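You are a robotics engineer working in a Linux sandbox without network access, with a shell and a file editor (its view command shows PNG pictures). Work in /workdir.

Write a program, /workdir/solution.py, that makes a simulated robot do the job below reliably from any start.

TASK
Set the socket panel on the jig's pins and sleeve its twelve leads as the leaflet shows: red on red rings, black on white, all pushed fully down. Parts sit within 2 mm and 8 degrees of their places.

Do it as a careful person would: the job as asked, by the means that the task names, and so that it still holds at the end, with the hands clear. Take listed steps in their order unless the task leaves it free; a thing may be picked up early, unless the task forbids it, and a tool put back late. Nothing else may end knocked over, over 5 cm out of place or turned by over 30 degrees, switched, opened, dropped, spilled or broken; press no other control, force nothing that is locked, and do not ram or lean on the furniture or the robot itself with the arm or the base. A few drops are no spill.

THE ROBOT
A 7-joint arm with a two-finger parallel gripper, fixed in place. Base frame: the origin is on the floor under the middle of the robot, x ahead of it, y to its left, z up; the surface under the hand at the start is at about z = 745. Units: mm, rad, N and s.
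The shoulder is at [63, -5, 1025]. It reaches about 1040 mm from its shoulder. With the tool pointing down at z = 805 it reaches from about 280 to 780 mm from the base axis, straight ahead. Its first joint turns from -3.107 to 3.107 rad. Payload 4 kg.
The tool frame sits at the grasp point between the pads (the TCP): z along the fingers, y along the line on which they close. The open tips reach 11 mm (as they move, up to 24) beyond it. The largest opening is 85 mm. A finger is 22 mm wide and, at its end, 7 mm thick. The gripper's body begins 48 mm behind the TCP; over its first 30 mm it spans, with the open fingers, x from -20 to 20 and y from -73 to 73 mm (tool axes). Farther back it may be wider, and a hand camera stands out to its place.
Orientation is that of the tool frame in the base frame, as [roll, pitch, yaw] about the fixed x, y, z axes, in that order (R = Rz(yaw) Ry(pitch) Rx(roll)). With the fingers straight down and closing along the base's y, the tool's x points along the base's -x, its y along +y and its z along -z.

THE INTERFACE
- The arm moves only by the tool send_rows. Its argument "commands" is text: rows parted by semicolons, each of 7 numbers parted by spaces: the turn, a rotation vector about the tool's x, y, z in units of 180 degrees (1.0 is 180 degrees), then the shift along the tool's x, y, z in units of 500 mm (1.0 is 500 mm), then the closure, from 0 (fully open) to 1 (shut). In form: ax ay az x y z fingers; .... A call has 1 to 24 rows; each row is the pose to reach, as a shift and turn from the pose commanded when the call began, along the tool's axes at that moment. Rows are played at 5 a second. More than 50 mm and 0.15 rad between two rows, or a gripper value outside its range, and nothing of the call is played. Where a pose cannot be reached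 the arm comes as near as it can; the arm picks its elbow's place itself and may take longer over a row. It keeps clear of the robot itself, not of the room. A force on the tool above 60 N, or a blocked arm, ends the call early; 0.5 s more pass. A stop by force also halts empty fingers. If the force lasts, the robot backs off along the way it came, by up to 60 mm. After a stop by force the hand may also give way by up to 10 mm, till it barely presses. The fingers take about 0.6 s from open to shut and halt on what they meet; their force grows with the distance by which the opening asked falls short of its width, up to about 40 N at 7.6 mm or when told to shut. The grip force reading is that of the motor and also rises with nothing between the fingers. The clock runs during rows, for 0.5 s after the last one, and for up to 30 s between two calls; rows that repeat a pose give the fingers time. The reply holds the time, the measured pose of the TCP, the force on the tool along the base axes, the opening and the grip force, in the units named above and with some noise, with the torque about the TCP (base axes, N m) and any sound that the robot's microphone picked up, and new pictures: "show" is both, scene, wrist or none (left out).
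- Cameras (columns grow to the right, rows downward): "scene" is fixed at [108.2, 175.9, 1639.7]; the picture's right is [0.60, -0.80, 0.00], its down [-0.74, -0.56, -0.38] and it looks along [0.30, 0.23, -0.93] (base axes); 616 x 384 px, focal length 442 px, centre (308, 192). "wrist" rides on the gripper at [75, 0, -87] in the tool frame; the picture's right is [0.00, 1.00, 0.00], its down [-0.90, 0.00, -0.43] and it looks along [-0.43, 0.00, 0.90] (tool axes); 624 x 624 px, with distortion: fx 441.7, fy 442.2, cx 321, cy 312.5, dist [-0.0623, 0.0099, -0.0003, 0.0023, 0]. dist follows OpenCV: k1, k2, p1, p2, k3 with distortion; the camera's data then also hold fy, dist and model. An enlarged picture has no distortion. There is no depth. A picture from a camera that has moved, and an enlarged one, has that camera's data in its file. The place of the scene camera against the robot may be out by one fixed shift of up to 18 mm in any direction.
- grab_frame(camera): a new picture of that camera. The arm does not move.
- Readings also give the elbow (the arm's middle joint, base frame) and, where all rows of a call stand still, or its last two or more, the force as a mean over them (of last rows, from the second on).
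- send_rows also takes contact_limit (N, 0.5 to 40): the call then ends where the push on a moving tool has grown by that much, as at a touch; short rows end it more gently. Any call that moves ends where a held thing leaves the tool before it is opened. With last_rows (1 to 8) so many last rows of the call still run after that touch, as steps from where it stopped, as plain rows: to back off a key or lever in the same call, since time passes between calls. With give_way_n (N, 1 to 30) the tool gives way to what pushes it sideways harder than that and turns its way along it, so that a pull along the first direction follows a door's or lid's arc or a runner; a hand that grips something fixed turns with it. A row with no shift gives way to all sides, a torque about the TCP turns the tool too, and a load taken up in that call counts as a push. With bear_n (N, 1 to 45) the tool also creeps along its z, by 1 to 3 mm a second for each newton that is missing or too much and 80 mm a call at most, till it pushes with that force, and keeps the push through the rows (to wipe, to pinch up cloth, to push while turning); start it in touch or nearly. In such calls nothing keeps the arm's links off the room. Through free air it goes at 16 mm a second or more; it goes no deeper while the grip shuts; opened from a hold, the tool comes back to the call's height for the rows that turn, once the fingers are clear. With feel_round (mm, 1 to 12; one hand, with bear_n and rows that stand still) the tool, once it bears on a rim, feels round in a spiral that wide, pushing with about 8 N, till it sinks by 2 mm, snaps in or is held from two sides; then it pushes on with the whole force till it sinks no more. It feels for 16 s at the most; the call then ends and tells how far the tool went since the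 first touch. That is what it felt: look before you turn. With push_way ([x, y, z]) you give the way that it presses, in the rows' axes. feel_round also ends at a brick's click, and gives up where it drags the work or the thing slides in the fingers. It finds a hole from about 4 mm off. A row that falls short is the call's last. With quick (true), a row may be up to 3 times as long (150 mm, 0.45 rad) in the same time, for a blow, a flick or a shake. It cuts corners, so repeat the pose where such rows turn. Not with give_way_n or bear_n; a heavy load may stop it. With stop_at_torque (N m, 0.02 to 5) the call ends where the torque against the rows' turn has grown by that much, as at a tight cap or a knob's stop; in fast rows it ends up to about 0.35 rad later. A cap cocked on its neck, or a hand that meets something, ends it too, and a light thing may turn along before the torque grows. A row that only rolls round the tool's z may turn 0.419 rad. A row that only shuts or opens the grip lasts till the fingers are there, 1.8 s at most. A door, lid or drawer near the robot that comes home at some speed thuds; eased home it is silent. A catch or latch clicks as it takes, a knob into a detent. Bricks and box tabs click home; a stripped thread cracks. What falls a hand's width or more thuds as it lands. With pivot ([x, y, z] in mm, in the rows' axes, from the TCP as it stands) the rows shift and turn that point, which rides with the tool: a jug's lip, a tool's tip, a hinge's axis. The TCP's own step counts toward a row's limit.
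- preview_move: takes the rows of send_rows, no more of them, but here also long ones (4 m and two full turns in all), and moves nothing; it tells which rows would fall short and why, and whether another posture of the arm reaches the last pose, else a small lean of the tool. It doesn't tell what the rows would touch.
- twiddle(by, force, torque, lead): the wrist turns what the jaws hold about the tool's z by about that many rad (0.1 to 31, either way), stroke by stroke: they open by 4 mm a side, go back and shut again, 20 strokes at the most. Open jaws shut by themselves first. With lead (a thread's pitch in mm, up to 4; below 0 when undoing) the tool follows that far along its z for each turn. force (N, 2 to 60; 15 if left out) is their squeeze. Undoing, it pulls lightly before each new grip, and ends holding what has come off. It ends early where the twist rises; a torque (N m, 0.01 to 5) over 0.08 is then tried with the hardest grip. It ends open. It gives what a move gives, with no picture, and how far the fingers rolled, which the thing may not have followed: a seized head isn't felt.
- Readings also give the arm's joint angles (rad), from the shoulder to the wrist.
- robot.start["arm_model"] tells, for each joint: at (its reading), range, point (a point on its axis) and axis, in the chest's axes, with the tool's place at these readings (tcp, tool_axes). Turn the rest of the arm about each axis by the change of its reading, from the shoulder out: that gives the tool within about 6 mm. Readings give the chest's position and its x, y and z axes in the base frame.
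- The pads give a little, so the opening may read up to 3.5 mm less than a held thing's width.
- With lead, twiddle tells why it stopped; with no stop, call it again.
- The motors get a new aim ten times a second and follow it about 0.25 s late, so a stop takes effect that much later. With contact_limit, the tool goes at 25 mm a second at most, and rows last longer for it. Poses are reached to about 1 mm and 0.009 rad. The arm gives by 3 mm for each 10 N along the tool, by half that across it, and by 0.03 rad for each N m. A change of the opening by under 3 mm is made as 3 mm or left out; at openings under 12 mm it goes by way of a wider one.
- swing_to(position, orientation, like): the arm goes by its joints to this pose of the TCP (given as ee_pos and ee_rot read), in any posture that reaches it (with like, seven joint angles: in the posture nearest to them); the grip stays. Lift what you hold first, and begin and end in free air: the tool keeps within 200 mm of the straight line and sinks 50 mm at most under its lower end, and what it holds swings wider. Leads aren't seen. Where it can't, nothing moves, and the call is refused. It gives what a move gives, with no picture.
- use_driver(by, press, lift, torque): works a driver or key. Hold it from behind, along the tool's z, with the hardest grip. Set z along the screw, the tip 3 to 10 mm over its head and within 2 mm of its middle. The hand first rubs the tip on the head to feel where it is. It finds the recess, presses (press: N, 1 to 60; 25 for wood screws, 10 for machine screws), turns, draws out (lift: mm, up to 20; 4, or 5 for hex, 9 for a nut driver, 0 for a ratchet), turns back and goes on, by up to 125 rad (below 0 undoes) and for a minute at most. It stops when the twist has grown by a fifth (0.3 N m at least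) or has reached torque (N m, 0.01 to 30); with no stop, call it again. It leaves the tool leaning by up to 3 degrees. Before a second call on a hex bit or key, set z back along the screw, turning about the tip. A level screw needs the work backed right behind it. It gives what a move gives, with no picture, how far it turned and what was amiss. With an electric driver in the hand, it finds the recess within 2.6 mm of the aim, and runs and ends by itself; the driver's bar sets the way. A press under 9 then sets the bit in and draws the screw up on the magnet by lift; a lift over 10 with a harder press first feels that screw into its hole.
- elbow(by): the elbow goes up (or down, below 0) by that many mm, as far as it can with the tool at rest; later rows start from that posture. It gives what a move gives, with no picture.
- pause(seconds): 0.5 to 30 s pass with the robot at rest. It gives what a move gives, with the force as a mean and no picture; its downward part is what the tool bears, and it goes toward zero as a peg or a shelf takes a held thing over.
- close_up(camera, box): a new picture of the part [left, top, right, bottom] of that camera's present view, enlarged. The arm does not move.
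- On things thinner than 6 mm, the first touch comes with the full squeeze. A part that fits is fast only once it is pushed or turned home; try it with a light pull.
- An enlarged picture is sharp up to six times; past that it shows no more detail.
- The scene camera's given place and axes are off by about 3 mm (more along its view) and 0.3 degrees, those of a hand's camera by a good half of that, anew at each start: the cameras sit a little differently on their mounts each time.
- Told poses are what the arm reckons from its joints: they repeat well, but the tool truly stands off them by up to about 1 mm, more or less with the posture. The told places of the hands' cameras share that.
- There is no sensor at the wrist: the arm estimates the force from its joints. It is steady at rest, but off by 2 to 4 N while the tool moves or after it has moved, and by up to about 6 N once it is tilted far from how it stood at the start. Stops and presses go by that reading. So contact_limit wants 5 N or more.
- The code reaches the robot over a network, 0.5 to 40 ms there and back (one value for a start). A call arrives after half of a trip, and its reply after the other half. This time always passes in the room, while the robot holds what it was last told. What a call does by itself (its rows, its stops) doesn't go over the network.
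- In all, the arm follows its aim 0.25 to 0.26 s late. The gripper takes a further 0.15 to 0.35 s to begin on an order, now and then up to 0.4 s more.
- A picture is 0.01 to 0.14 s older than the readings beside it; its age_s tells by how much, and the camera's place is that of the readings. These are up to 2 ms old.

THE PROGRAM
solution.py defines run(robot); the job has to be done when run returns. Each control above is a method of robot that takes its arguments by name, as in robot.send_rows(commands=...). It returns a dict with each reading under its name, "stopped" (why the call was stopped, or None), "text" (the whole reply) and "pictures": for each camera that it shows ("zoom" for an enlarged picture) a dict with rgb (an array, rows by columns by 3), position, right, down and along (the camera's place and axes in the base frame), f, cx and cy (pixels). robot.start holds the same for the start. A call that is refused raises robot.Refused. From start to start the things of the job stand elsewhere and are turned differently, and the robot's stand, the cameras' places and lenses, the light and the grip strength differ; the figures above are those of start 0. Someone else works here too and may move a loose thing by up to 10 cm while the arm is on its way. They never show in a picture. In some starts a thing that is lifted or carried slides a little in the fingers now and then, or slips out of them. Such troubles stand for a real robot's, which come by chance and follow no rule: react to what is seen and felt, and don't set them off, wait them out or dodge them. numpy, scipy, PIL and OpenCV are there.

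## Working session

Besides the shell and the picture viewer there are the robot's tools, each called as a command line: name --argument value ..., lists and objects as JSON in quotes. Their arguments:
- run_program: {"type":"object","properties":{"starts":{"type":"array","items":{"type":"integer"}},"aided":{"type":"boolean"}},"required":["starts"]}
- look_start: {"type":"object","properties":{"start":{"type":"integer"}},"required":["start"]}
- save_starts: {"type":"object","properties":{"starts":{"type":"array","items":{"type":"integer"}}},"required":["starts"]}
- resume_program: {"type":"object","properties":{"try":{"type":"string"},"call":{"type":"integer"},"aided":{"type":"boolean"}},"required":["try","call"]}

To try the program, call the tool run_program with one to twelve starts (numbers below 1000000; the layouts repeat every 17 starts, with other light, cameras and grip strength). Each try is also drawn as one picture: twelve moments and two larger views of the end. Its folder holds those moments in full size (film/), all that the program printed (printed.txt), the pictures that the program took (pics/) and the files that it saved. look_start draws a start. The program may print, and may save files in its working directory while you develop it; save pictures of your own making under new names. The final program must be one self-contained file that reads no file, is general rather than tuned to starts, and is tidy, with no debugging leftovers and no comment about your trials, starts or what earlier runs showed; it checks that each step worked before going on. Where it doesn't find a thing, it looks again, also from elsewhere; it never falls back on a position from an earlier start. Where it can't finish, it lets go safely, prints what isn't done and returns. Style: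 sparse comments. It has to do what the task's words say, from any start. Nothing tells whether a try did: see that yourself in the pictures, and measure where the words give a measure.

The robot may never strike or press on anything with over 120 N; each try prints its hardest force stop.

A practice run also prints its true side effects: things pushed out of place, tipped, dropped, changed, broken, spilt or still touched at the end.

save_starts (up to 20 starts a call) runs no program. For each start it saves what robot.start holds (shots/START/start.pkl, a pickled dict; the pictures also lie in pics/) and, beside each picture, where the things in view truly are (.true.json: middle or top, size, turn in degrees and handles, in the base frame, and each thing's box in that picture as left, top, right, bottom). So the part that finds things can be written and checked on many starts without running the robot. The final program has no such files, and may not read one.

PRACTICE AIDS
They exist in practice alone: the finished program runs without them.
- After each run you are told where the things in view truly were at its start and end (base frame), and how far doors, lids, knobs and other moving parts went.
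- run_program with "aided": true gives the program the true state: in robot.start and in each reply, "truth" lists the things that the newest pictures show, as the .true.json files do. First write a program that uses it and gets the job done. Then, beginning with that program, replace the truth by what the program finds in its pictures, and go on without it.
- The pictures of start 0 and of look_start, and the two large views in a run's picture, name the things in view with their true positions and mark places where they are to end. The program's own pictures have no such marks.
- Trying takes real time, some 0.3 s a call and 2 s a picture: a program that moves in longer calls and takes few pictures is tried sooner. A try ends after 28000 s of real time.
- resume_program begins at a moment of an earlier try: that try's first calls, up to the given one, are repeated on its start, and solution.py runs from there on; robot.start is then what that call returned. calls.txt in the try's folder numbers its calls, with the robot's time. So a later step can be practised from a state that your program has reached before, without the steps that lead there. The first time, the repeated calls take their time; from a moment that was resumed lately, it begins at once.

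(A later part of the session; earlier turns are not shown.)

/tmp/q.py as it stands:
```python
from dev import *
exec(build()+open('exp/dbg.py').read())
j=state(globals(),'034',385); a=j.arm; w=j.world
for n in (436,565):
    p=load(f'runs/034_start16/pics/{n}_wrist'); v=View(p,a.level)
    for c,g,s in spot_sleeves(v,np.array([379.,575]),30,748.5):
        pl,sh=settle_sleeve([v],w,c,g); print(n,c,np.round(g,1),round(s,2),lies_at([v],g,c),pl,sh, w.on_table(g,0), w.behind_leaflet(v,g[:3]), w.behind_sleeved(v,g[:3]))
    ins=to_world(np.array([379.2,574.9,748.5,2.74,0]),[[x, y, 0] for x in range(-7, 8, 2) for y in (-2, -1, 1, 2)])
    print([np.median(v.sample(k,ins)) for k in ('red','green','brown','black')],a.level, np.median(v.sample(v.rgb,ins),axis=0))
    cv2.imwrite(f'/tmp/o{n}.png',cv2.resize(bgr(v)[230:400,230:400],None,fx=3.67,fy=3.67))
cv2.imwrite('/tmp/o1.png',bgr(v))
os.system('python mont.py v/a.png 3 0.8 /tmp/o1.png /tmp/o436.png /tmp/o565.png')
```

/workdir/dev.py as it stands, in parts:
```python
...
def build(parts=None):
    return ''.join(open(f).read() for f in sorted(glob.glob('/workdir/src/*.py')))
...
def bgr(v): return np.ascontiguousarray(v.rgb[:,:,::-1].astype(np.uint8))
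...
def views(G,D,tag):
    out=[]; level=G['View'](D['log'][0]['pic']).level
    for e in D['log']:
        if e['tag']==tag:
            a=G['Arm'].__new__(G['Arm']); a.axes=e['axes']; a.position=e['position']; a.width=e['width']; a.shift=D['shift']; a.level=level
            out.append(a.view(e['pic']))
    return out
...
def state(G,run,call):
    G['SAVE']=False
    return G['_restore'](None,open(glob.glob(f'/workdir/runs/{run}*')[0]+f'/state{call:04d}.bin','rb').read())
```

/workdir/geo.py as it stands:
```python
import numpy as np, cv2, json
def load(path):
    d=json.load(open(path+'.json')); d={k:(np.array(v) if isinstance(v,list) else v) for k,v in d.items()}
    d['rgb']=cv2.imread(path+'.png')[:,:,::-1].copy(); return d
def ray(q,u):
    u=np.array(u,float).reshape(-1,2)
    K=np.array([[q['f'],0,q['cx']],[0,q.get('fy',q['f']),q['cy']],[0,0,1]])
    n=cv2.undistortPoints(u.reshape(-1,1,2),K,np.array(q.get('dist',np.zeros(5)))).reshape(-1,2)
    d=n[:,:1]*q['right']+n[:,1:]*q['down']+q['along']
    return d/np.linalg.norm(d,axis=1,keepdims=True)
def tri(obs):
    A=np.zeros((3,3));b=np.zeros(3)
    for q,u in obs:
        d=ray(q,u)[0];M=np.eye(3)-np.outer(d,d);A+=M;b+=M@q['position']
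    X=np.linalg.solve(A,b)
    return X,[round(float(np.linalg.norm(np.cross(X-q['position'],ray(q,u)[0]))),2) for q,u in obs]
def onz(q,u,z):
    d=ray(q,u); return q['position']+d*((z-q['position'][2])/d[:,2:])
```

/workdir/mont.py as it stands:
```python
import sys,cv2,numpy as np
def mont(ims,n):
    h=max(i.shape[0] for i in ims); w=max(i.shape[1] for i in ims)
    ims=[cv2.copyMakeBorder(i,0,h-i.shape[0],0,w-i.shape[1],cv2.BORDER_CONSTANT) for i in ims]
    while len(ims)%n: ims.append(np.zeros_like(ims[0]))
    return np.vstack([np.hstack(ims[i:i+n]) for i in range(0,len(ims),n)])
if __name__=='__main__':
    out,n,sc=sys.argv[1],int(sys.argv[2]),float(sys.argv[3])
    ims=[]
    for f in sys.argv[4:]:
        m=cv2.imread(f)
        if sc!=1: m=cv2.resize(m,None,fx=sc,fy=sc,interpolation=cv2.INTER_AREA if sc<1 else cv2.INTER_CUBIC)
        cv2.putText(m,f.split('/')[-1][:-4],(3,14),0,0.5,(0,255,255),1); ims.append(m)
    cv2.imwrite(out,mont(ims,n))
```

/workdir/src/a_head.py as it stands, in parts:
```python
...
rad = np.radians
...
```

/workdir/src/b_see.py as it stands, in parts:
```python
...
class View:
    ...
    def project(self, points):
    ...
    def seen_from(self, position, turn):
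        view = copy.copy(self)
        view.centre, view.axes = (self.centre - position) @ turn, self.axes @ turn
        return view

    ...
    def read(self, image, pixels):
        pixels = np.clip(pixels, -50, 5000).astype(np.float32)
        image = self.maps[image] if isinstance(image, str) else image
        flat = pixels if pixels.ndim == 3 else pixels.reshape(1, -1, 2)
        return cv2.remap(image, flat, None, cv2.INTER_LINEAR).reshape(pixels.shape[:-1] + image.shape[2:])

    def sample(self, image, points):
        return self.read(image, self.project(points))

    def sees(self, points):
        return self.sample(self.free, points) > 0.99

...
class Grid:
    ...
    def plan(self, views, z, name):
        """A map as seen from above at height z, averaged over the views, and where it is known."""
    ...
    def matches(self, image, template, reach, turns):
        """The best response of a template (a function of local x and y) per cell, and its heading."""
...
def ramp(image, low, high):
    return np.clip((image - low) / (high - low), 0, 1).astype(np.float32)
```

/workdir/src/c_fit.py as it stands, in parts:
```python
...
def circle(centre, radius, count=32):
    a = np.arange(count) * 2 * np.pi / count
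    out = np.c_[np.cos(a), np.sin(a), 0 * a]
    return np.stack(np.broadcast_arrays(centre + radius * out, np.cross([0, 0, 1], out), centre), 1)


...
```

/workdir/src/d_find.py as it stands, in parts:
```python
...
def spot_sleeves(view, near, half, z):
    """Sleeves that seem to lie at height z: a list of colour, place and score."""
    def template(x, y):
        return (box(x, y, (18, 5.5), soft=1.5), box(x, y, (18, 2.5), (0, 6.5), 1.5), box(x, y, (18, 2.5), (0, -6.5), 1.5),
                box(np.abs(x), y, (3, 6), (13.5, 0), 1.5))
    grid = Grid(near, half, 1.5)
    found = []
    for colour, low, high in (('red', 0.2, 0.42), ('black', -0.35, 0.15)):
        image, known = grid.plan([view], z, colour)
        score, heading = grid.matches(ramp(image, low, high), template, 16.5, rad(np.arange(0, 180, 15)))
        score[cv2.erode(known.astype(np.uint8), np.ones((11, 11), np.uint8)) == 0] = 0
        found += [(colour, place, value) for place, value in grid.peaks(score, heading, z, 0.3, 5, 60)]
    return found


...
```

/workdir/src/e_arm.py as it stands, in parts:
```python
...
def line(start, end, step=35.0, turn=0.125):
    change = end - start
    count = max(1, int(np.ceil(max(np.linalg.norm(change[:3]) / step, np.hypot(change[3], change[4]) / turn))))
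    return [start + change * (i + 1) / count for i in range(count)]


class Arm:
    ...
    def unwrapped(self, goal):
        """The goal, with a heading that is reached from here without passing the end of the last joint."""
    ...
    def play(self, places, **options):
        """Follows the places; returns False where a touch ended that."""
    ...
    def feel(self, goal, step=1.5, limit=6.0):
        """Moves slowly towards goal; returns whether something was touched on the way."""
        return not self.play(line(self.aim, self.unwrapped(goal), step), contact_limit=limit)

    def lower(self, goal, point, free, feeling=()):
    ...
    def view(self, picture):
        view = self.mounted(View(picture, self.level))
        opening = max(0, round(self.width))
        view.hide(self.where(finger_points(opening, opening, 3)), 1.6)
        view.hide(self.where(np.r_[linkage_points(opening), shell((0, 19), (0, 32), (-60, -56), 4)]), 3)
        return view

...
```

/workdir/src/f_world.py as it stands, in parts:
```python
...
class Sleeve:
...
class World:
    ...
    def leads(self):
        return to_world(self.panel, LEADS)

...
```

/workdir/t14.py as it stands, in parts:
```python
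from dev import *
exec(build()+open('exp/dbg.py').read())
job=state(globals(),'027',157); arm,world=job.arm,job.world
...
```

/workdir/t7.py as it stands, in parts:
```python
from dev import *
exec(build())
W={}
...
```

```bash
cd /workdir && python - <<'E'
def sub(f,a,b,n=1):
    s=open(f).read(); assert s.count(a)>=1,(f,a); open(f,'w').write(s.replace(a,b) if n==0 else s.replace(a,b,n))
sub('dev.py',"""a.width=e['width']; a.shift=D['shift']; a.level=level""","""a.width=e['width']; a.level=level; a.lens=G['View'](e['pic']).seen_from(a.position,a.axes); a.lens.centre=a.lens.centre+D['shift']""")
sub('t7.py',"exec(build())","src=build().replace('sleeves.append(Sleeve(colour, place))','sleeves.append(Sleeve(colour, place)); sleeves[-1].score=(round(score,2),round(share,2))')\nexec(src)")
sub('src/d_find.py',"""    for colour, low, high in (('red', 0.2, 0.42), ('black', -0.35, 0.15)):
        image, known = grid.plan([view], z, colour)
        score, heading = grid.matches(ramp(image, low, high), template, 16.5, rad(np.arange(0, 180, 15)))
""","""    for colour, knees, levels in (('red', (0.2, 0.42), (0, 1)), ('black', (-0.35, 0.15, 1.0), (0, 1, 2.4))):
        image, known = grid.plan([view], z, colour)
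        score, heading = grid.matches(np.interp(image, knees, levels).astype(np.float32), template, 16.5, rad(np.arange(0, 180, 15)))
""")
sub('src/e_arm.py',"""        return not self.play(line(self.aim, self.unwrapped(goal), step), contact_limit=limit)
""","""        free = self.play(line(self.aim, self.unwrapped(goal), step), contact_limit=limit)
        return not free or np.linalg.norm(self.position - self.aim[:3]) > 3.5
""")
E
python t7.py 2>&1 | cut -c1-420; python /tmp/q.py | cut -c1-150 | head
```

```text
0 12 / 12 max 1.6 min score [0.88 0.78] 0.5s 6.3s []
1 12 / 12 max 3.7 min score [0.89 0.58] 0.4s 6.1s [('off', 'black', [1.1, 2.3, -0.5], ((1.2), 0.92)), ('off', 'black', [0.3, 3.1, -0.5], ((1.17), 0.83)), ('off', 'red', [1.3, 3.5, 0.5], ((0.98), 0.62))]
2 12 / 12 max 2.2 min score [0.68 0.61] 0.4s 6.1s [('false', 'black', [246.0, -229.0, -22.0], ((0.28), 0.81))]
3 12 / 12 max 3.5 min score [0.87 0.86] 0.3s 6.6s [('off', 'black', [-2.9, -0.4, -0.5], ((1.47), 0.9)), ('off', 'black', [-2.6, -2.4, -0.5], ((1.41), 0.99)), ('off', 'black', [-2.4, -0.8, 0.5], ((1.21), 0.96)), ('off', 'black', [-2.2, -1.2, 0.5], ((1.16), 0.87)), ('off', 'black', [-2.4, -1.1, -0.5], ((1.03), 0.86)), ('off', 'red', [-2.6, -0.4, -0.5], ((0.9), 0.98)), ('off', 'red', [-2.8, 0.2, -0.5], ((0.88), 1.0))]
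4 12 / 12 max 2.2 min score [0.37 0.73] 0.4s 6.1s [('false', 'black', [-59.0, 5.0, -10.0], ((0.3), 0.51))]
5 12 / 12 max 2.9 min score [0.64 0.6 ] 0.4s 4.9s [('off', 'black', [1.9, -2.1, -0.5], ((1.07), 0.72)), ('off', 'red', [1.6, -2.4, -0.5], ((0.92), 0.86)), ('false', 'black', [204.0, -72.0, -10.0], ((0.43), 0.53))]
6 12 / 12 max 2.1 min score [0.75 0.6 ] 0.3s 6.0s []
7 12 / 12 max 2.2 min score [0.73 0.63] 0.4s 5.8s []
8 12 / 12 max 1.8 min score [0.89 0.74] 0.4s 5.9s []
10 12 / 12 max 2.4 min score [0.89 0.64] 0.3s 5.9s []
11 12 / 12 max 1.1 min score [0.85 0.56] 0.4s 5.4s []
12 12 / 12 max 2.0 min score [0.86 0.76] 0.3s 4.7s []
13 12 / 12 max 4.4 min score [0.67 0.51] 0.3s 5.0s [('off', 'black', [-2.1, 1.9, -0.5], ((1.04), 0.51)), ('off', 'red', [0.4, 2.8, -0.5], ((0.89), 0.95)), ('off', 'black', [-2.8, 3.4, -0.5], ((0.89), 0.9)), ('off', 'black', [-2.6, 1.9, -0.5], ((0.75), 0.93))]
14 12 / 12 max 1.8 min score [0.88 0.74] 0.4s 6.2s [('false', 'black', [249.0, -225.0, -22.0], ((0.43), 0.66))]
15 12 / 12 max 2.4 min score [0.87 0.51] 0.3s 5.2s []
16 12 / 12 max 1.3 min score [0.64 0.78] 0.4s 5.2s [('false', 'black', [-162.0, -222.0, -22.0], ((0.42), 0.58))]
436 black [382.  575.  748.5   2.9   0. ] 1.0 True [380.58 576.71 748.5    2.74   0.  ] 0.9583333333333334 True False False
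436 black [377.5 576.5 748.5   2.6   0. ] 0.83 True [380.54 576.73 748.5    2.73   0.  ] 0.9583333333333334 True False False
436 black [361.  549.5 748.5   2.6   0. ] 0.7 False [362.14 551.29 760.5    2.36   0.  ] 0.5208333333333334 True False False
436 black [386.5 573.5 748.5   0.    0. ] 0.65 True [384.56 575.02 748.5   -0.41   0.  ] 0.4791666666666667 True False False
436 black [362.5 545.  748.5   1.3   0. ] 0.54 True [363.37 547.82 776.3    1.77   0.  ] 0.30612244897959184 True False False
436 black [352.  558.5 748.5   2.1   0. ] 0.53 False [352.36 559.71 760.5    2.26   0.  ] 0.22604166666666667 True False False
436 black [389.5 549.5 748.5   2.1   0. ] 0.52 False [387.88 549.96 748.5    2.06   0.  ] 0.17346938775510204 True False False
436 black [371.5 576.5 748.5   0.3   0. ] 0.52 False [370.44 576.29 748.5    0.22   0.  ] 0.19387755102040816 True False False
436 black [382.  557.  748.5   2.6   0. ] 0.5 False [379.11 558.71 748.5    2.73   0.  ] 0.17346938775510204 True False False
436 black [355.  584.  748.5   2.1   0. ] 0.46 False [356.42 585.2  748.5    2.37   0.  ] 0.336734693877551 True False False
```

```bash
cd /workdir && python - <<'E'
s=open('exp/dbg.py').read()
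s=s.replace("_N=[0];","""import builtins
_TR=open('trace.txt','w',buffering=1) if __name__!='__main__' else None
def print(*a,**k):
    if _TR is None: return builtins.print(*a,**k)
    builtins.print(*a,file=_TR)
    if a and isinstance(a[0],str) and a[0].startswith(('Trouble','Not done','RES')): builtins.print(str(a[0])[:90],*a[1:])
_N=[0];""",1)
open('exp/dbg.py','w').write(s)
E
cat > tr.sh <<'E'
#!/bin/bash
# brief trace of a run dir
grep -v "fit[0-9]\|sight \|sight ->\|HEARD\|push\|sight_held\|take_sleeve -> True\|  q \[" $(ls -d runs/$1* | head -1)/trace.txt | cut -c1-${2:-130}
E
chmod +x tr.sh; cat src/*.py exp/dbg.py > solution.py
```

```text
(no output)
```

run_program --starts '[0,1,2,3,25,43]'

```text
start 0: the program ran to its end; ended at 987 s after 632 calls; force stops 0; side effects: none; picture: runs/035_start0/film.png
truly, at the start (base frame, mm): twelve-up socket panel middle [390.0, 318.0, 763.0], turned -44.0 degrees; long black sleeve middle [447.0, 572.0, 749.0], turned 55.0 degrees; long black sleeve middle [442.0, 500.0, 748.0], turned 141.0 degrees; long black sleeve middle [586.0, 421.0, 749.0], turned -177.0 degrees; long black sleeve middle [530.0, 227.0, 749.0], turned -176.0 degrees; long black sleeve middle [297.0, 412.0, 749.0], turned 163.0 degrees; long black sleeve middle [235.0, 464.0, 749.0], turned 23.0 degrees; long black sleeve middle [527.0, 492.0, 749.0], turned 68.0 degrees; long black sleeve middle [519.0, 330.0, 761.0], turned -120.0 degrees; long red sleeve middle [458.0, 494.0, 748.0], turned 78.0 degrees; long red sleeve middle [624.0, 281.0, 748.0], turned -48.0 degrees; long red sleeve middle [465.0, 180.0, 749.0], turned -177.0 degrees; long red sleeve middle [452.0, 338.0, 749.0], turned 109.0 degrees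; leaflet middle [602.0, 598.0, 878.0], turned -45.0 degrees
truly, at the end (base frame, mm):

start 1: the program ran to its end; ended at 1028 s after 639 calls; force stops 0; side effects: none; picture: runs/035_start1/film.png
truly, at the start (base frame, mm): twelve-up socket panel middle [470.0, 306.0, 763.0], turned -47.0 degrees; long black sleeve middle [540.0, 312.0, 748.0], turned 31.0 degrees; long black sleeve middle [486.0, 543.0, 749.0], turned 2.0 degrees; long black sleeve middle [357.0, 441.0, 749.0], turned -20.0 degrees; long black sleeve middle [345.0, 509.0, 759.0], turned 163.0 degrees; long black sleeve middle [534.0, 421.0, 761.0], turned -141.0 degrees; long black sleeve middle [397.0, 637.0, 749.0], turned 141.0 degrees; long black sleeve middle [467.0, 603.0, 749.0], turned 79.0 degrees; long black sleeve middle [583.0, 222.0, 749.0], turned -5.0 degrees; long red sleeve middle [721.0, 241.0, 759.0], turned 153.0 degrees; long red sleeve middle [598.0, 327.0, 760.0], turned 152.0 degrees; long red sleeve middle [492.0, 405.0, 760.0], turned -150.0 degrees; long red sleeve middle [606.0, 181.0, 749.0], turned -155.0 degrees
truly, at the end (base frame, mm):

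start 2: the program ran to its end; ended at 901 s after 588 calls; force stops 0; side effects: none; picture: runs/035_start2/film.png
truly, at the start (base frame, mm): twelve-up socket panel middle [540.0, 173.0, 763.0], turned -155.0 degrees; long black sleeve middle [371.0, 552.0, 749.0], turned 98.0 degrees; long black sleeve middle [320.0, 378.0, 749.0], turned 6.0 degrees; long black sleeve middle [165.0, 628.0, 759.0], turned -89.0 degrees; long black sleeve middle [135.0, 713.0, 749.0], turned -17.0 degrees; long black sleeve middle [42.0, 572.0, 749.0], turned -97.0 degrees; long black sleeve middle [218.0, 519.0, 759.0], turned -70.0 degrees; long black sleeve middle [331.0, 593.0, 749.0], turned 124.0 degrees; long black sleeve middle [276.0, 527.0, 761.0], turned -61.0 degrees; long red sleeve middle [523.0, 439.0, 749.0], turned 124.0 degrees; long red sleeve middle [341.0, 436.0, 761.0], turned 165.0 degrees; long red sleeve middle [278.0, 402.0, 749.0], turned 166.0 degrees; long red sleeve middle [374.0, 409.0, 760.0], turned 163.0 degrees; leaflet middle [570.0, 571.0, 878.0], turned -44.0 degrees
truly, at the end (base frame, mm): twelve-up socket panel middle [355.0, 447.0, 779.0], turned -45.0 degrees; long black sleeve middle [410.0, 410.0, 783.0], turned -68.0 degrees; long black sleeve middle [355.0, 466.0, 783.0], turned -47.0 degrees; long black sleeve middle [392.0, 429.0, 783.0], turned -72.0 degrees; long black sleeve middle [392.0, 392.0, 783.0], turned 134.0 degrees; long black sleeve middle [355.0, 429.0, 783.0], turned -61.0 degrees; long black sleeve middle [336.0, 447.0, 783.0], turned -47.0 degrees; long black sleeve middle [337.0, 484.0, 783.0], turned -21.0 degrees; long red sleeve middle [318.0, 466.0, 783.0], turned -43.0 degrees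; long red sleeve middle [373.0, 411.0, 783.0], turned -59.0 degrees; long red sleeve middle [318.0, 503.0, 783.0], turned -106.0 degrees; long red sleeve middle [373.0, 447.0, 783.0], turned -62.0 degrees; leaflet middle [570.0, 571.0, 878.0], turned -44.0 degrees

start 3: the program ran to its end; ended at 841 s after 539 calls; force stops 0; side effects: none; picture: runs/035_start3/film.png
truly, at the start (base frame, mm): twelve-up socket panel middle [382.0, 601.0, 763.0], turned 129.0 degrees; long black sleeve middle [246.0, 687.0, 749.0], turned 29.0 degrees; long black sleeve middle [350.0, 340.0, 749.0], turned -84.0 degrees; long black sleeve middle [269.0, 427.0, 748.0], turned 162.0 degrees; long black sleeve middle [273.0, 352.0, 749.0], turned -172.0 degrees; long black sleeve middle [297.0, 488.0, 758.0], turned 33.0 degrees; long black sleeve middle [209.0, 448.0, 749.0], turned -37.0 degrees; long black sleeve middle [363.0, 301.0, 749.0], turned 5.0 degrees; long black sleeve middle [486.0, 538.0, 749.0], turned -30.0 degrees; long red sleeve middle [756.0, 189.0, 749.0], turned -162.0 degrees; long red sleeve middle [663.0, 381.0, 749.0], turned -95.0 degrees; long red sleeve middle [361.0, 250.0, 749.0], turned 7.0 degrees
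truly, at the end (base frame, mm): twelve-up socket panel middle [462.0, 412.0, 779.0], turned -45.0 degrees; long black sleeve middle [406.0, 448.0, 783.0], turned -46.0 degrees; long black sleeve middle [462.0, 393.0, 783.0], turned 135.0 degrees; long black sleeve middle [462.0, 430.0, 783.0], turned -63.0 degrees; long black sleeve middle [498.0, 356.0, 783.0], turned 156.0 degrees; long black sleeve middle [443.0, 412.0, 783.0], turned -74.0 degrees; long black sleeve middle [498.0, 393.0, 783.0], turned -26.0 degrees; long black sleeve middle [443.0, 448.0, 783.0], turned -46.0 degrees; long black sleeve middle [517.0, 375.0, 783.0], turned 116.0 degrees; long red sleeve middle [480.0, 412.0, 783.0], turned 169.0 degrees; long red sleeve middle [425.0, 467.0, 783.0], turned -46.0 degrees; long red sleeve middle [480.0, 375.0, 783.0], turned 133.0 degrees; long red sleeve middle [425.0, 430.0, 783.0], turned -46.0 degrees; leaflet middle [550.0, 655.0, 878.0], turned -46.0 degrees

start 25: the program ran to its end; ended at 5055 s after 3358 calls; force stops 0; side effects: none; picture: runs/035_start25/film.png
truly, at the start (base frame, mm): twelve-up socket panel middle [310.0, 354.0, 763.0], turned 151.0 degrees; long black sleeve middle [352.0, 613.0, 749.0], turned -10.0 degrees; long black sleeve middle [309.0, 464.0, 749.0], turned 88.0 degrees; long black sleeve middle [329.0, 491.0, 761.0], turned -152.0 degrees; long black sleeve middle [427.0, 361.0, 748.0], turned -114.0 degrees; long black sleeve middle [379.0, 389.0, 749.0], turned 119.0 degrees; long black sleeve middle [510.0, 414.0, 761.0], turned -56.0 degrees; long black sleeve middle [319.0, 760.0, 749.0], turned -132.0 degrees; long black sleeve middle [282.0, 740.0, 749.0], turned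 -116.0 degrees; long red sleeve middle [570.0, 400.0, 749.0], turned 79.0 degrees; long red sleeve middle [642.0, 301.0, 749.0], turned 137.0 degrees; long red sleeve middle [433.0, 234.0, 749.0], turned -59.0 degrees; long red sleeve middle [722.0, 278.0, 749.0], turned -99.0 degrees
truly, at the end (base frame, mm): twelve-up socket panel middle [426.0, 447.0, 779.0], turned -45.0 degrees; long black sleeve middle [407.0, 448.0, 784.0], turned -45.0 degrees; long black sleeve middle [426.0, 429.0, 784.0], turned -21.0 degrees; long black sleeve middle [479.0, 396.0, 776.0], turned -99.0 degrees; long black sleeve middle [404.0, 346.0, 748.0], turned 110.0 degrees; long black sleeve middle [463.0, 392.0, 784.0], turned -134.0 degrees; long black sleeve middle [319.0, 760.0, 749.0], turned -132.0 degrees; long black sleeve middle [366.0, 386.0, 748.0], turned -120.0 degrees; long red sleeve middle [444.0, 447.0, 783.0], turned -47.0 degrees; long red sleeve middle [444.0, 411.0, 783.0], turned -45.0 degrees; leaflet middle [540.0, 634.0, 878.0], turned -45.0 degrees
Trouble: a black sleeve missed its lead.
Trouble: a black sleeve missed its lead.
Trouble: a black sleeve could not be put on.
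Trouble: a black sleeve could not be put on.
Trouble: a black sleeve missed its lead.
Trouble: a black sleeve could not be put on.
Trouble: a black sleeve could not be put on.
Trouble: a black sleeve could not be put on.
Trouble: a black sleeve could not be put on.
Trouble: a black sleeve could not be put on.
Trouble: a black sleeve could not be put on.
Trouble: a black sleeve could not be put on.
Not done: 5 leads are bare and 3 sleeves are not pushed home.

start 43: the program ran to its end; ended at 946 s after 624 calls; force stops 0; side effects: none; picture: runs/035_start43/film.png
truly, at the start (base frame, mm): twelve-up socket panel middle [338.0, 333.0, 763.0], turned -55.0 degrees; long black sleeve middle [356.0, 477.0, 761.0], turned 47.0 degrees; long black sleeve middle [408.0, 554.0, 749.0], turned -171.0 degrees; long black sleeve middle [366.0, 624.0, 749.0], turned 127.0 degrees; long black sleeve middle [198.0, 768.0, 749.0], turned 171.0 degrees; long black sleeve middle [392.0, 461.0, 761.0], turned 156.0 degrees; long black sleeve middle [381.0, 582.0, 749.0], turned -140.0 degrees; long black sleeve middle [205.0, 494.0, 749.0], turned 167.0 degrees; long black sleeve middle [422.0, 525.0, 748.0], turned -72.0 degrees; long red sleeve middle [289.0, 464.0, 749.0], turned -99.0 degrees; long red sleeve middle [630.0, 304.0, 748.0], turned 21.0 degrees; long red sleeve middle [418.0, 339.0, 749.0], turned -125.0 degrees; long red sleeve middle [478.0, 474.0, 749.0], turned -135.0 degrees
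truly, at the end (base frame, mm): 
Trouble: a black sleeve lies where it cannot be taken.
```

```bash
cd /workdir; ./tr.sh 035_start25 | awk '/mount . black|mount .. black/{f=1} f' | head -120
```

```text
[400s #243] mount 0 black
 lower -> h -5.98 False off -0.09 0.21 w 7.2
[425s #257] take_sleeve black[308.1, 464.4, 748.5, -0.0] G(turn0 t-30 a6.5 s0 o16.0 m4.5)
 lower -> h -0.32 True off 0.12 -0.15 w 16.0
[449s #270] mount 2 black
 lower -> h -7.76 False off -0.00 0.53 w 7.2
[470s #283] take_sleeve black[244.5, 467.7, 748.5, 1.9] G(turn0 t-30 a6.5 s0 o16.0 m4.5)
 lower -> h -0.47 True off -0.30 0.49 w 16.0
[489s #295] mount 3 black
 lower -> h -4.77 False off -0.02 -0.22 w 6.8
[505s #307] take_sleeve black[444.5, 307.7, 748.5, 2.0] G(turn0 t-30 a6.5 s0 o16.0 m4.5)
 lower -> h -0.49 True off 0.02 -0.31 w 16.0
[524s #319] mount 5 black
 lower -> h -6.78 False off -0.03 -0.54 w 6.8
Trouble: a black sleeve missed its lead.
[547s #333] stand_clear
[548s #334] survey
[562s #345] take_sleeve black[378.1, 390.1, 748.5, 0.5] G(turn180 t-30 a6.5 s0 o16.0 m4.5)
 lower -> h -0.62 True off 0.28 -0.12 w 16.3
[592s #358] mount 5 black
 lower -> h -1.23 True off 0.05 0.31 w 7.2
 lower -> h -1.34 True off -1.30 -0.06 w 7.2
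 lower -> h -0.66 True off 0.47 0.15 w 7.2
 lower -> h 1.04 True off 0.15 0.44 w 7.2
 lower -> h -1.14 True off 0.89 0.30 w 7.2
 [657s #405] lay_down
  lower -> h -0.47 True off 0.14 -0.18 w 7.2
[679s #414] take_sleeve black[365.3, 387.2, 748.5, 0.5] G(turn0 t-30 a6.5 s0 o16.0 m4.5)
 lower -> h -0.57 True off 0.13 -0.52 w 16.0
[702s #426] mount 5 black
 lower -> h -1.17 True off -0.06 0.77 w 6.8
 lower -> h 1.08 True off -0.27 0.05 w 6.8
 lower -> h -1.17 True off 0.06 0.20 w 6.8
 lower -> h 1.07 True off -0.50 1.47 w 6.8
 lower -> h 0.98 True off -0.21 0.26 w 6.8
 [760s #472] lay_down
  lower -> h -0.44 True off -1.80 -0.19 w 6.8
[776s #480] take_sleeve black[365.3, 387.2, 748.5, 0.5] G(turn0 t-30 a6.5 s0 o16.0 m4.5)
 lower -> h -0.54 True off 0.09 0.30 w 16.0
[791s #491] mount 5 black
 lower -> h -0.95 True off 0.05 0.30 w 6.8
 lower -> h -3.03 True off -0.36 0.34 w 6.8
Trouble: a black sleeve missed its lead.
[821s #513] stand_clear
[822s #514] survey
[835s #525] take_sleeve black[280.7, 741.1, 748.5, 2.7] G(turn270 t25 a-2 s0 o29.0 m4.5)
 lower -> h 8.03 True off -1.04 -0.29 w 29.3
 [854s #533] inspect [280.67, 741.06, 748.5, 2.69, 0.0]
  take_sleeve -> False w 85.1
[858s #537] take_sleeve black[426.1, 362.4, 748.5, 2.7] G(turn90 t0 a4 s0 o29.0 m4.0)
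 lower -> h -0.86 True off 0.39 0.35 w 29.6
[883s #550] lay_down
 lower -> h -0.16 True off 1.16 -0.73 w 19.9
[893s #557] take_sleeve black[365.3, 387.2, 748.5, 2.7] G(turn0 t-30 a6.5 s0 o16.0 m4.5)
 lower -> h -0.42 True off -0.03 0.35 w 15.6
[919s #571] mount 5 black
 lower -> h -2.61 True off 1.28 0.10 w 6.8
 lower -> h 1.42 True off 0.14 -0.09 w 6.8
 lower -> h -0.82 True off 0.11 0.44 w 6.8
 lower -> h 1.49 True off -0.81 0.01 w 6.8
 lower -> h -0.90 True off 0.54 0.26 w 6.8
 [981s #618] lay_down
  lower -> h -0.30 True off 0.87 1.10 w 6.8
[1002s #627] take_sleeve black[365.3, 387.2, 748.5, 2.7] G(turn0 t-30 a6.5 s0 o16.0 m4.5)
 lower -> h -0.43 True off 0.09 0.16 w 16.0
[1016s #638] mount 5 black
 lower -> h -1.00 True off 0.16 0.05 w 6.8
 lower -> h 0.99 True off 0.20 -0.29 w 6.8
 lower -> h -0.91 True off -0.17 0.03 w 6.8
 lower -> h 1.05 True off -0.04 0.60 w 6.8
 lower -> h 0.99 True off -0.47 -0.01 w 6.8
 [1078s #685] lay_down
  lower -> h -0.23 True off 0.45 -0.03 w 6.8
[1099s #694] take_sleeve black[365.3, 387.2, 748.5, 2.7] G(turn0 t-30 a6.5 s0 o16.0 m4.5)
 lower -> h -0.23 True off -0.24 0.28 w 16.0
[1114s #705] mount 5 black
 lower -> h -1.13 True off -0.37 0.02 w 6.8
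 lower -> h 1.06 True off 0.25 0.22 w 6.8
 lower -> h -1.23 True off 0.11 -0.22 w 6.8
 lower -> h 1.04 True off -0.56 -0.47 w 6.8
 lower -> h 0.94 True off -0.05 -0.04 w 6.8
 [1176s #752] lay_down
  lower -> h -0.59 True off 0.16 0.83 w 6.8
[1196s #761] take_sleeve black[365.3, 387.2, 748.5, 2.7] G(turn0 t-30 a6.5 s0 o16.0 m4.5)
 lower -> h -0.52 True off 0.68 -0.75 w 16.0
[1211s #772] mount 5 black
 lower -> h -1.14 True off -0.58 -0.10 w 6.8
 lower -> h 1.10 True off 0.59 0.48 w 6.8
 lower -> h -0.92 True off -0.08 -0.58 w 6.8
 lower -> h 0.90 True off -0.29 0.80 w 6.8
 lower -> h 1.08 True off 0.09 0.07 w 6.8
 [1272s #819] lay_down
  lower -> h -0.57 True off 1.32 -0.11 w 6.8
Trouble: a black sleeve could not be put on.
[1292s #828] stand_clear
[1293s #829] survey
[1306s #839] take_sleeve black[496.9, 386.7, 776.1, 2.6] G(turn180 t-30 a6.5 s0 o16.0 m4.3)
 lower -> h -3.70 False off 0.29 0.67 w 15.6
 [1329s #849] inspect [496.95, 386.67, 776.1, 2.57, 0.0]
  take_sleeve -> False w 85.1
[1337s #853] take_sleeve black[365.2, 387.3, 748.5, 2.7] G(turn0 t-30 a6.5 s0 o16.0 m4.5)
 lower -> h -0.49 True off 0.23 0.13 w 15.6
[1360s #866] mount 5 black
 lower -> h -1.26 True off -0.17 -0.05 w 6.8
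 lower -> h -1.04 True off -1.12 -0.11 w 6.8
 lower -> h -0.95 True off -0.26 -0.06 w 6.8
 lower -> h 0.83 True off -0.32 0.17 w 6.8
 lower -> h 1.13 True off -0.75 -0.34 w 6.8
 [1421s #913] lay_down
  lower -> h -0.50 True off 0.23 0.33 w 6.8
[1441s #922] take_sleeve black[365.3, 387.2, 748.5, 2.7] G(turn0 t-30 a6.5 s0 o16.0 m4.5)
 lower -> h -0.54 True off 0.55 0.07 w 16.0
[1456s #933] mount 5 black
 lower -> h -0.59 True off -0.64 -0.44 w 6.8
 lower -> h -0.93 True off 0.37 0.26 w 6.8
 lower -> h -0.76 True off -0.14 -0.17 w 6.8
 lower -> h 1.27 True off -0.11 -0.54 w 6.8
 lower -> h 0.96 True off 0.06 -0.03 w 6.8
 [1518s #980] lay_down
  lower -> h -0.38 True off 0.54 0.31 w 6.8
```

View /workdir/runs/035_start0/film.png

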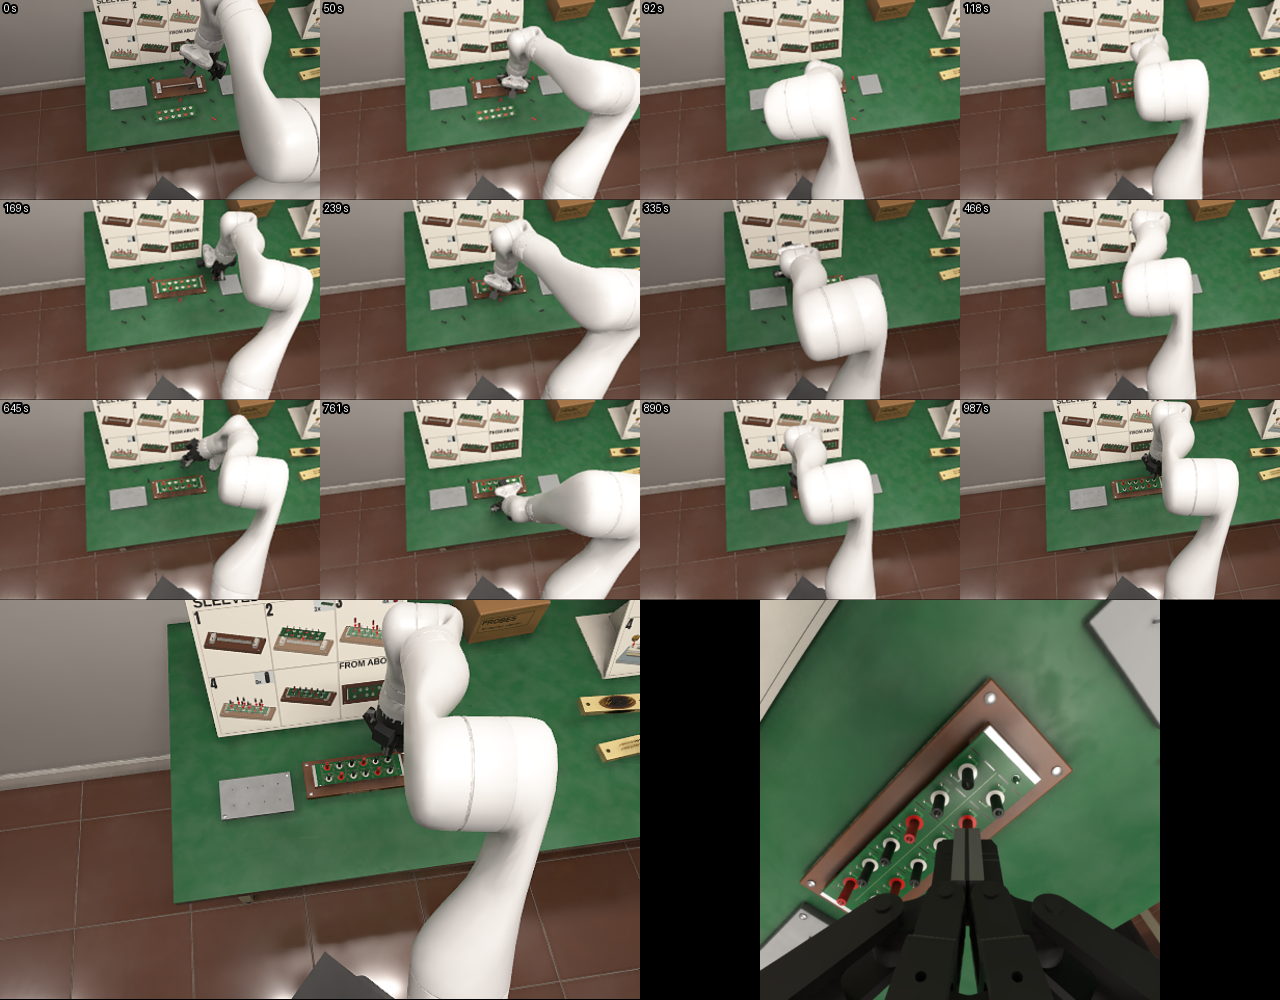

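```bash
cd /workdir && ls runs/035_start25/pics | grep -n "zoom.png" | sed -n 1,400p | awk -F: '{print $2}' | tr '\n' ' ' | cut -c1-1200; echo; sed -n 325,336p runs/035_start25/calls.txt; grep -n close_up runs/035_start25/calls.txt | awk -F: '$1<=333' | wc -l
```

```text
021_zoom.png 045_zoom.png 1001_zoom.png 1002_zoom.png 1010_zoom.png 1011_zoom.png 1019_zoom.png 1020_zoom.png 1028_zoom.png 1029_zoom.png 1037_zoom.png 1038_zoom.png 1056_zoom.png 1069_zoom.png 1070_zoom.png 1078_zoom.png 1079_zoom.png 1087_zoom.png 1088_zoom.png 1096_zoom.png 1097_zoom.png 1106_zoom.png 1107_zoom.png 1124_zoom.png 1137_zoom.png 1138_zoom.png 113_zoom.png 1146_zoom.png 1147_zoom.png 1155_zoom.png 1156_zoom.png 1165_zoom.png 1166_zoom.png 1174_zoom.png 1175_zoom.png 1205_zoom.png 1219_zoom.png 1220_zoom.png 1228_zoom.png 1229_zoom.png 1237_zoom.png 1238_zoom.png 1246_zoom.png 1247_zoom.png 1255_zoom.png 1256_zoom.png 1273_zoom.png 1287_zoom.png 1288_zoom.png 1296_zoom.png 1297_zoom.png 129_zoom.png 1305_zoom.png 1306_zoom.png 130_zoom.png 1314_zoom.png 1315_zoom.png 1323_zoom.png 1324_zoom.png 1341_zoom.png 1354_zoom.png 1355_zoom.png 1364_zoom.png 1365_zoom.png 1373_zoom.png 1389_zoom.png 139_zoom.png 1409_zoom.png 1423_zoom.png 1424_zoom.png 1432_zoom.png 1433_zoom.png 1441_zoom.png 1442_zoom.png 1450_zoom.png 1451_zoom.png 1459_zoom.png 145_zoom.png 1460_zoom.png 1477_zoom.png 1490_zoom.png 1491_zoom.png 1499_zoom.png 1500_zoom.png 1509_zoom.png 1510_zoom.png 151

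325 535.1 s close_up
326 538.2 s send_rows
327 539.5 s send_rows
328 540.6 s send_rows
329 542.6 s send_rows
330 544.1 s send_rows
331 545.9 s send_rows
332 547.0 s send_rows
333 547.1 s close_up
334 548.5 s send_rows
335 548.6 s preview_move
336 553.7 s send_rows
38
```

```bash
cd /workdir && cat > /tmp/q.py <<'E'
from dev import *
exec(build()+open('exp/dbg.py').read())
j=state(globals(),'035_start25',333); a=j.arm; w=j.world
fs=sorted(glob.glob('runs/035_start25/pics/*_zoom.png'),key=lambda f:int(os.path.basename(f).split('_')[0]))
print(fs[35:38])
p=load(fs[37][:-4]); v=a.view(p); lead=w.leads()[5]
pts=np.concatenate([circle(lead + [0, 0, height], 2.3, 12)[:, 0] for height in (16, 19)])
print([np.median(v.sample(k,pts)) for k in ('red','green','brown','black')],v.sees(pts).mean(),a.level,np.median(v.sample(v.rgb,pts),axis=0))
im=bgr(v)
for u in v.project(pts): cv2.circle(im,(int(u[0]),int(u[1])),2,(0,255,255),-1)
cv2.imwrite('/tmp/o1.png',im)
os.system(f'python mont.py v/a.png 3 0.7 /tmp/o1.png {fs[34]} {fs[30]}')
E
python /tmp/q.py
```

```text
['runs/035_start25/pics/368_zoom.png', 'runs/035_start25/pics/369_zoom.png', 'runs/035_start25/pics/377_zoom.png']
[np.float32(-0.29790172), np.float32(0.13900165), np.float32(-0.13125801), np.float32(0.04140654)] 1.0 106.8152084350586 [35.96 42.93 33.03]
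```

View /workdir/v/a.png

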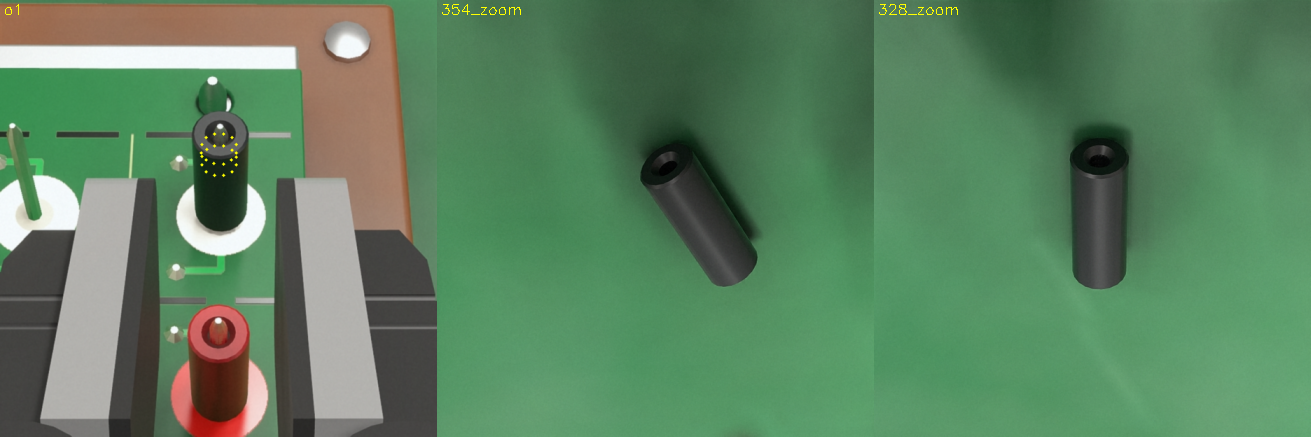

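```bash
cd /workdir && ls && wc -l src/*.py exp/dbg.py
```

```text
dev.py
exp
geo.py
keep
kin.py
lib0.py
mont.py
pics
res.py
runs
shots
solution.py
src
start0
t1.py
t10.py
t11.py
t12.py
t13.py
t14.py
t2.py
t3.py
t4.py
t5.py
t6.py
t7.py
t8.py
t9.py
tr.sh
v
   89 src/a_head.py
  124 src/b_see.py
   92 src/c_fit.py
  124 src/d_find.py
  234 src/e_arm.py
  149 src/f_world.py
  162 src/g_plan.py
  502 src/h_job.py
   92 exp/dbg.py
 1568 total
```

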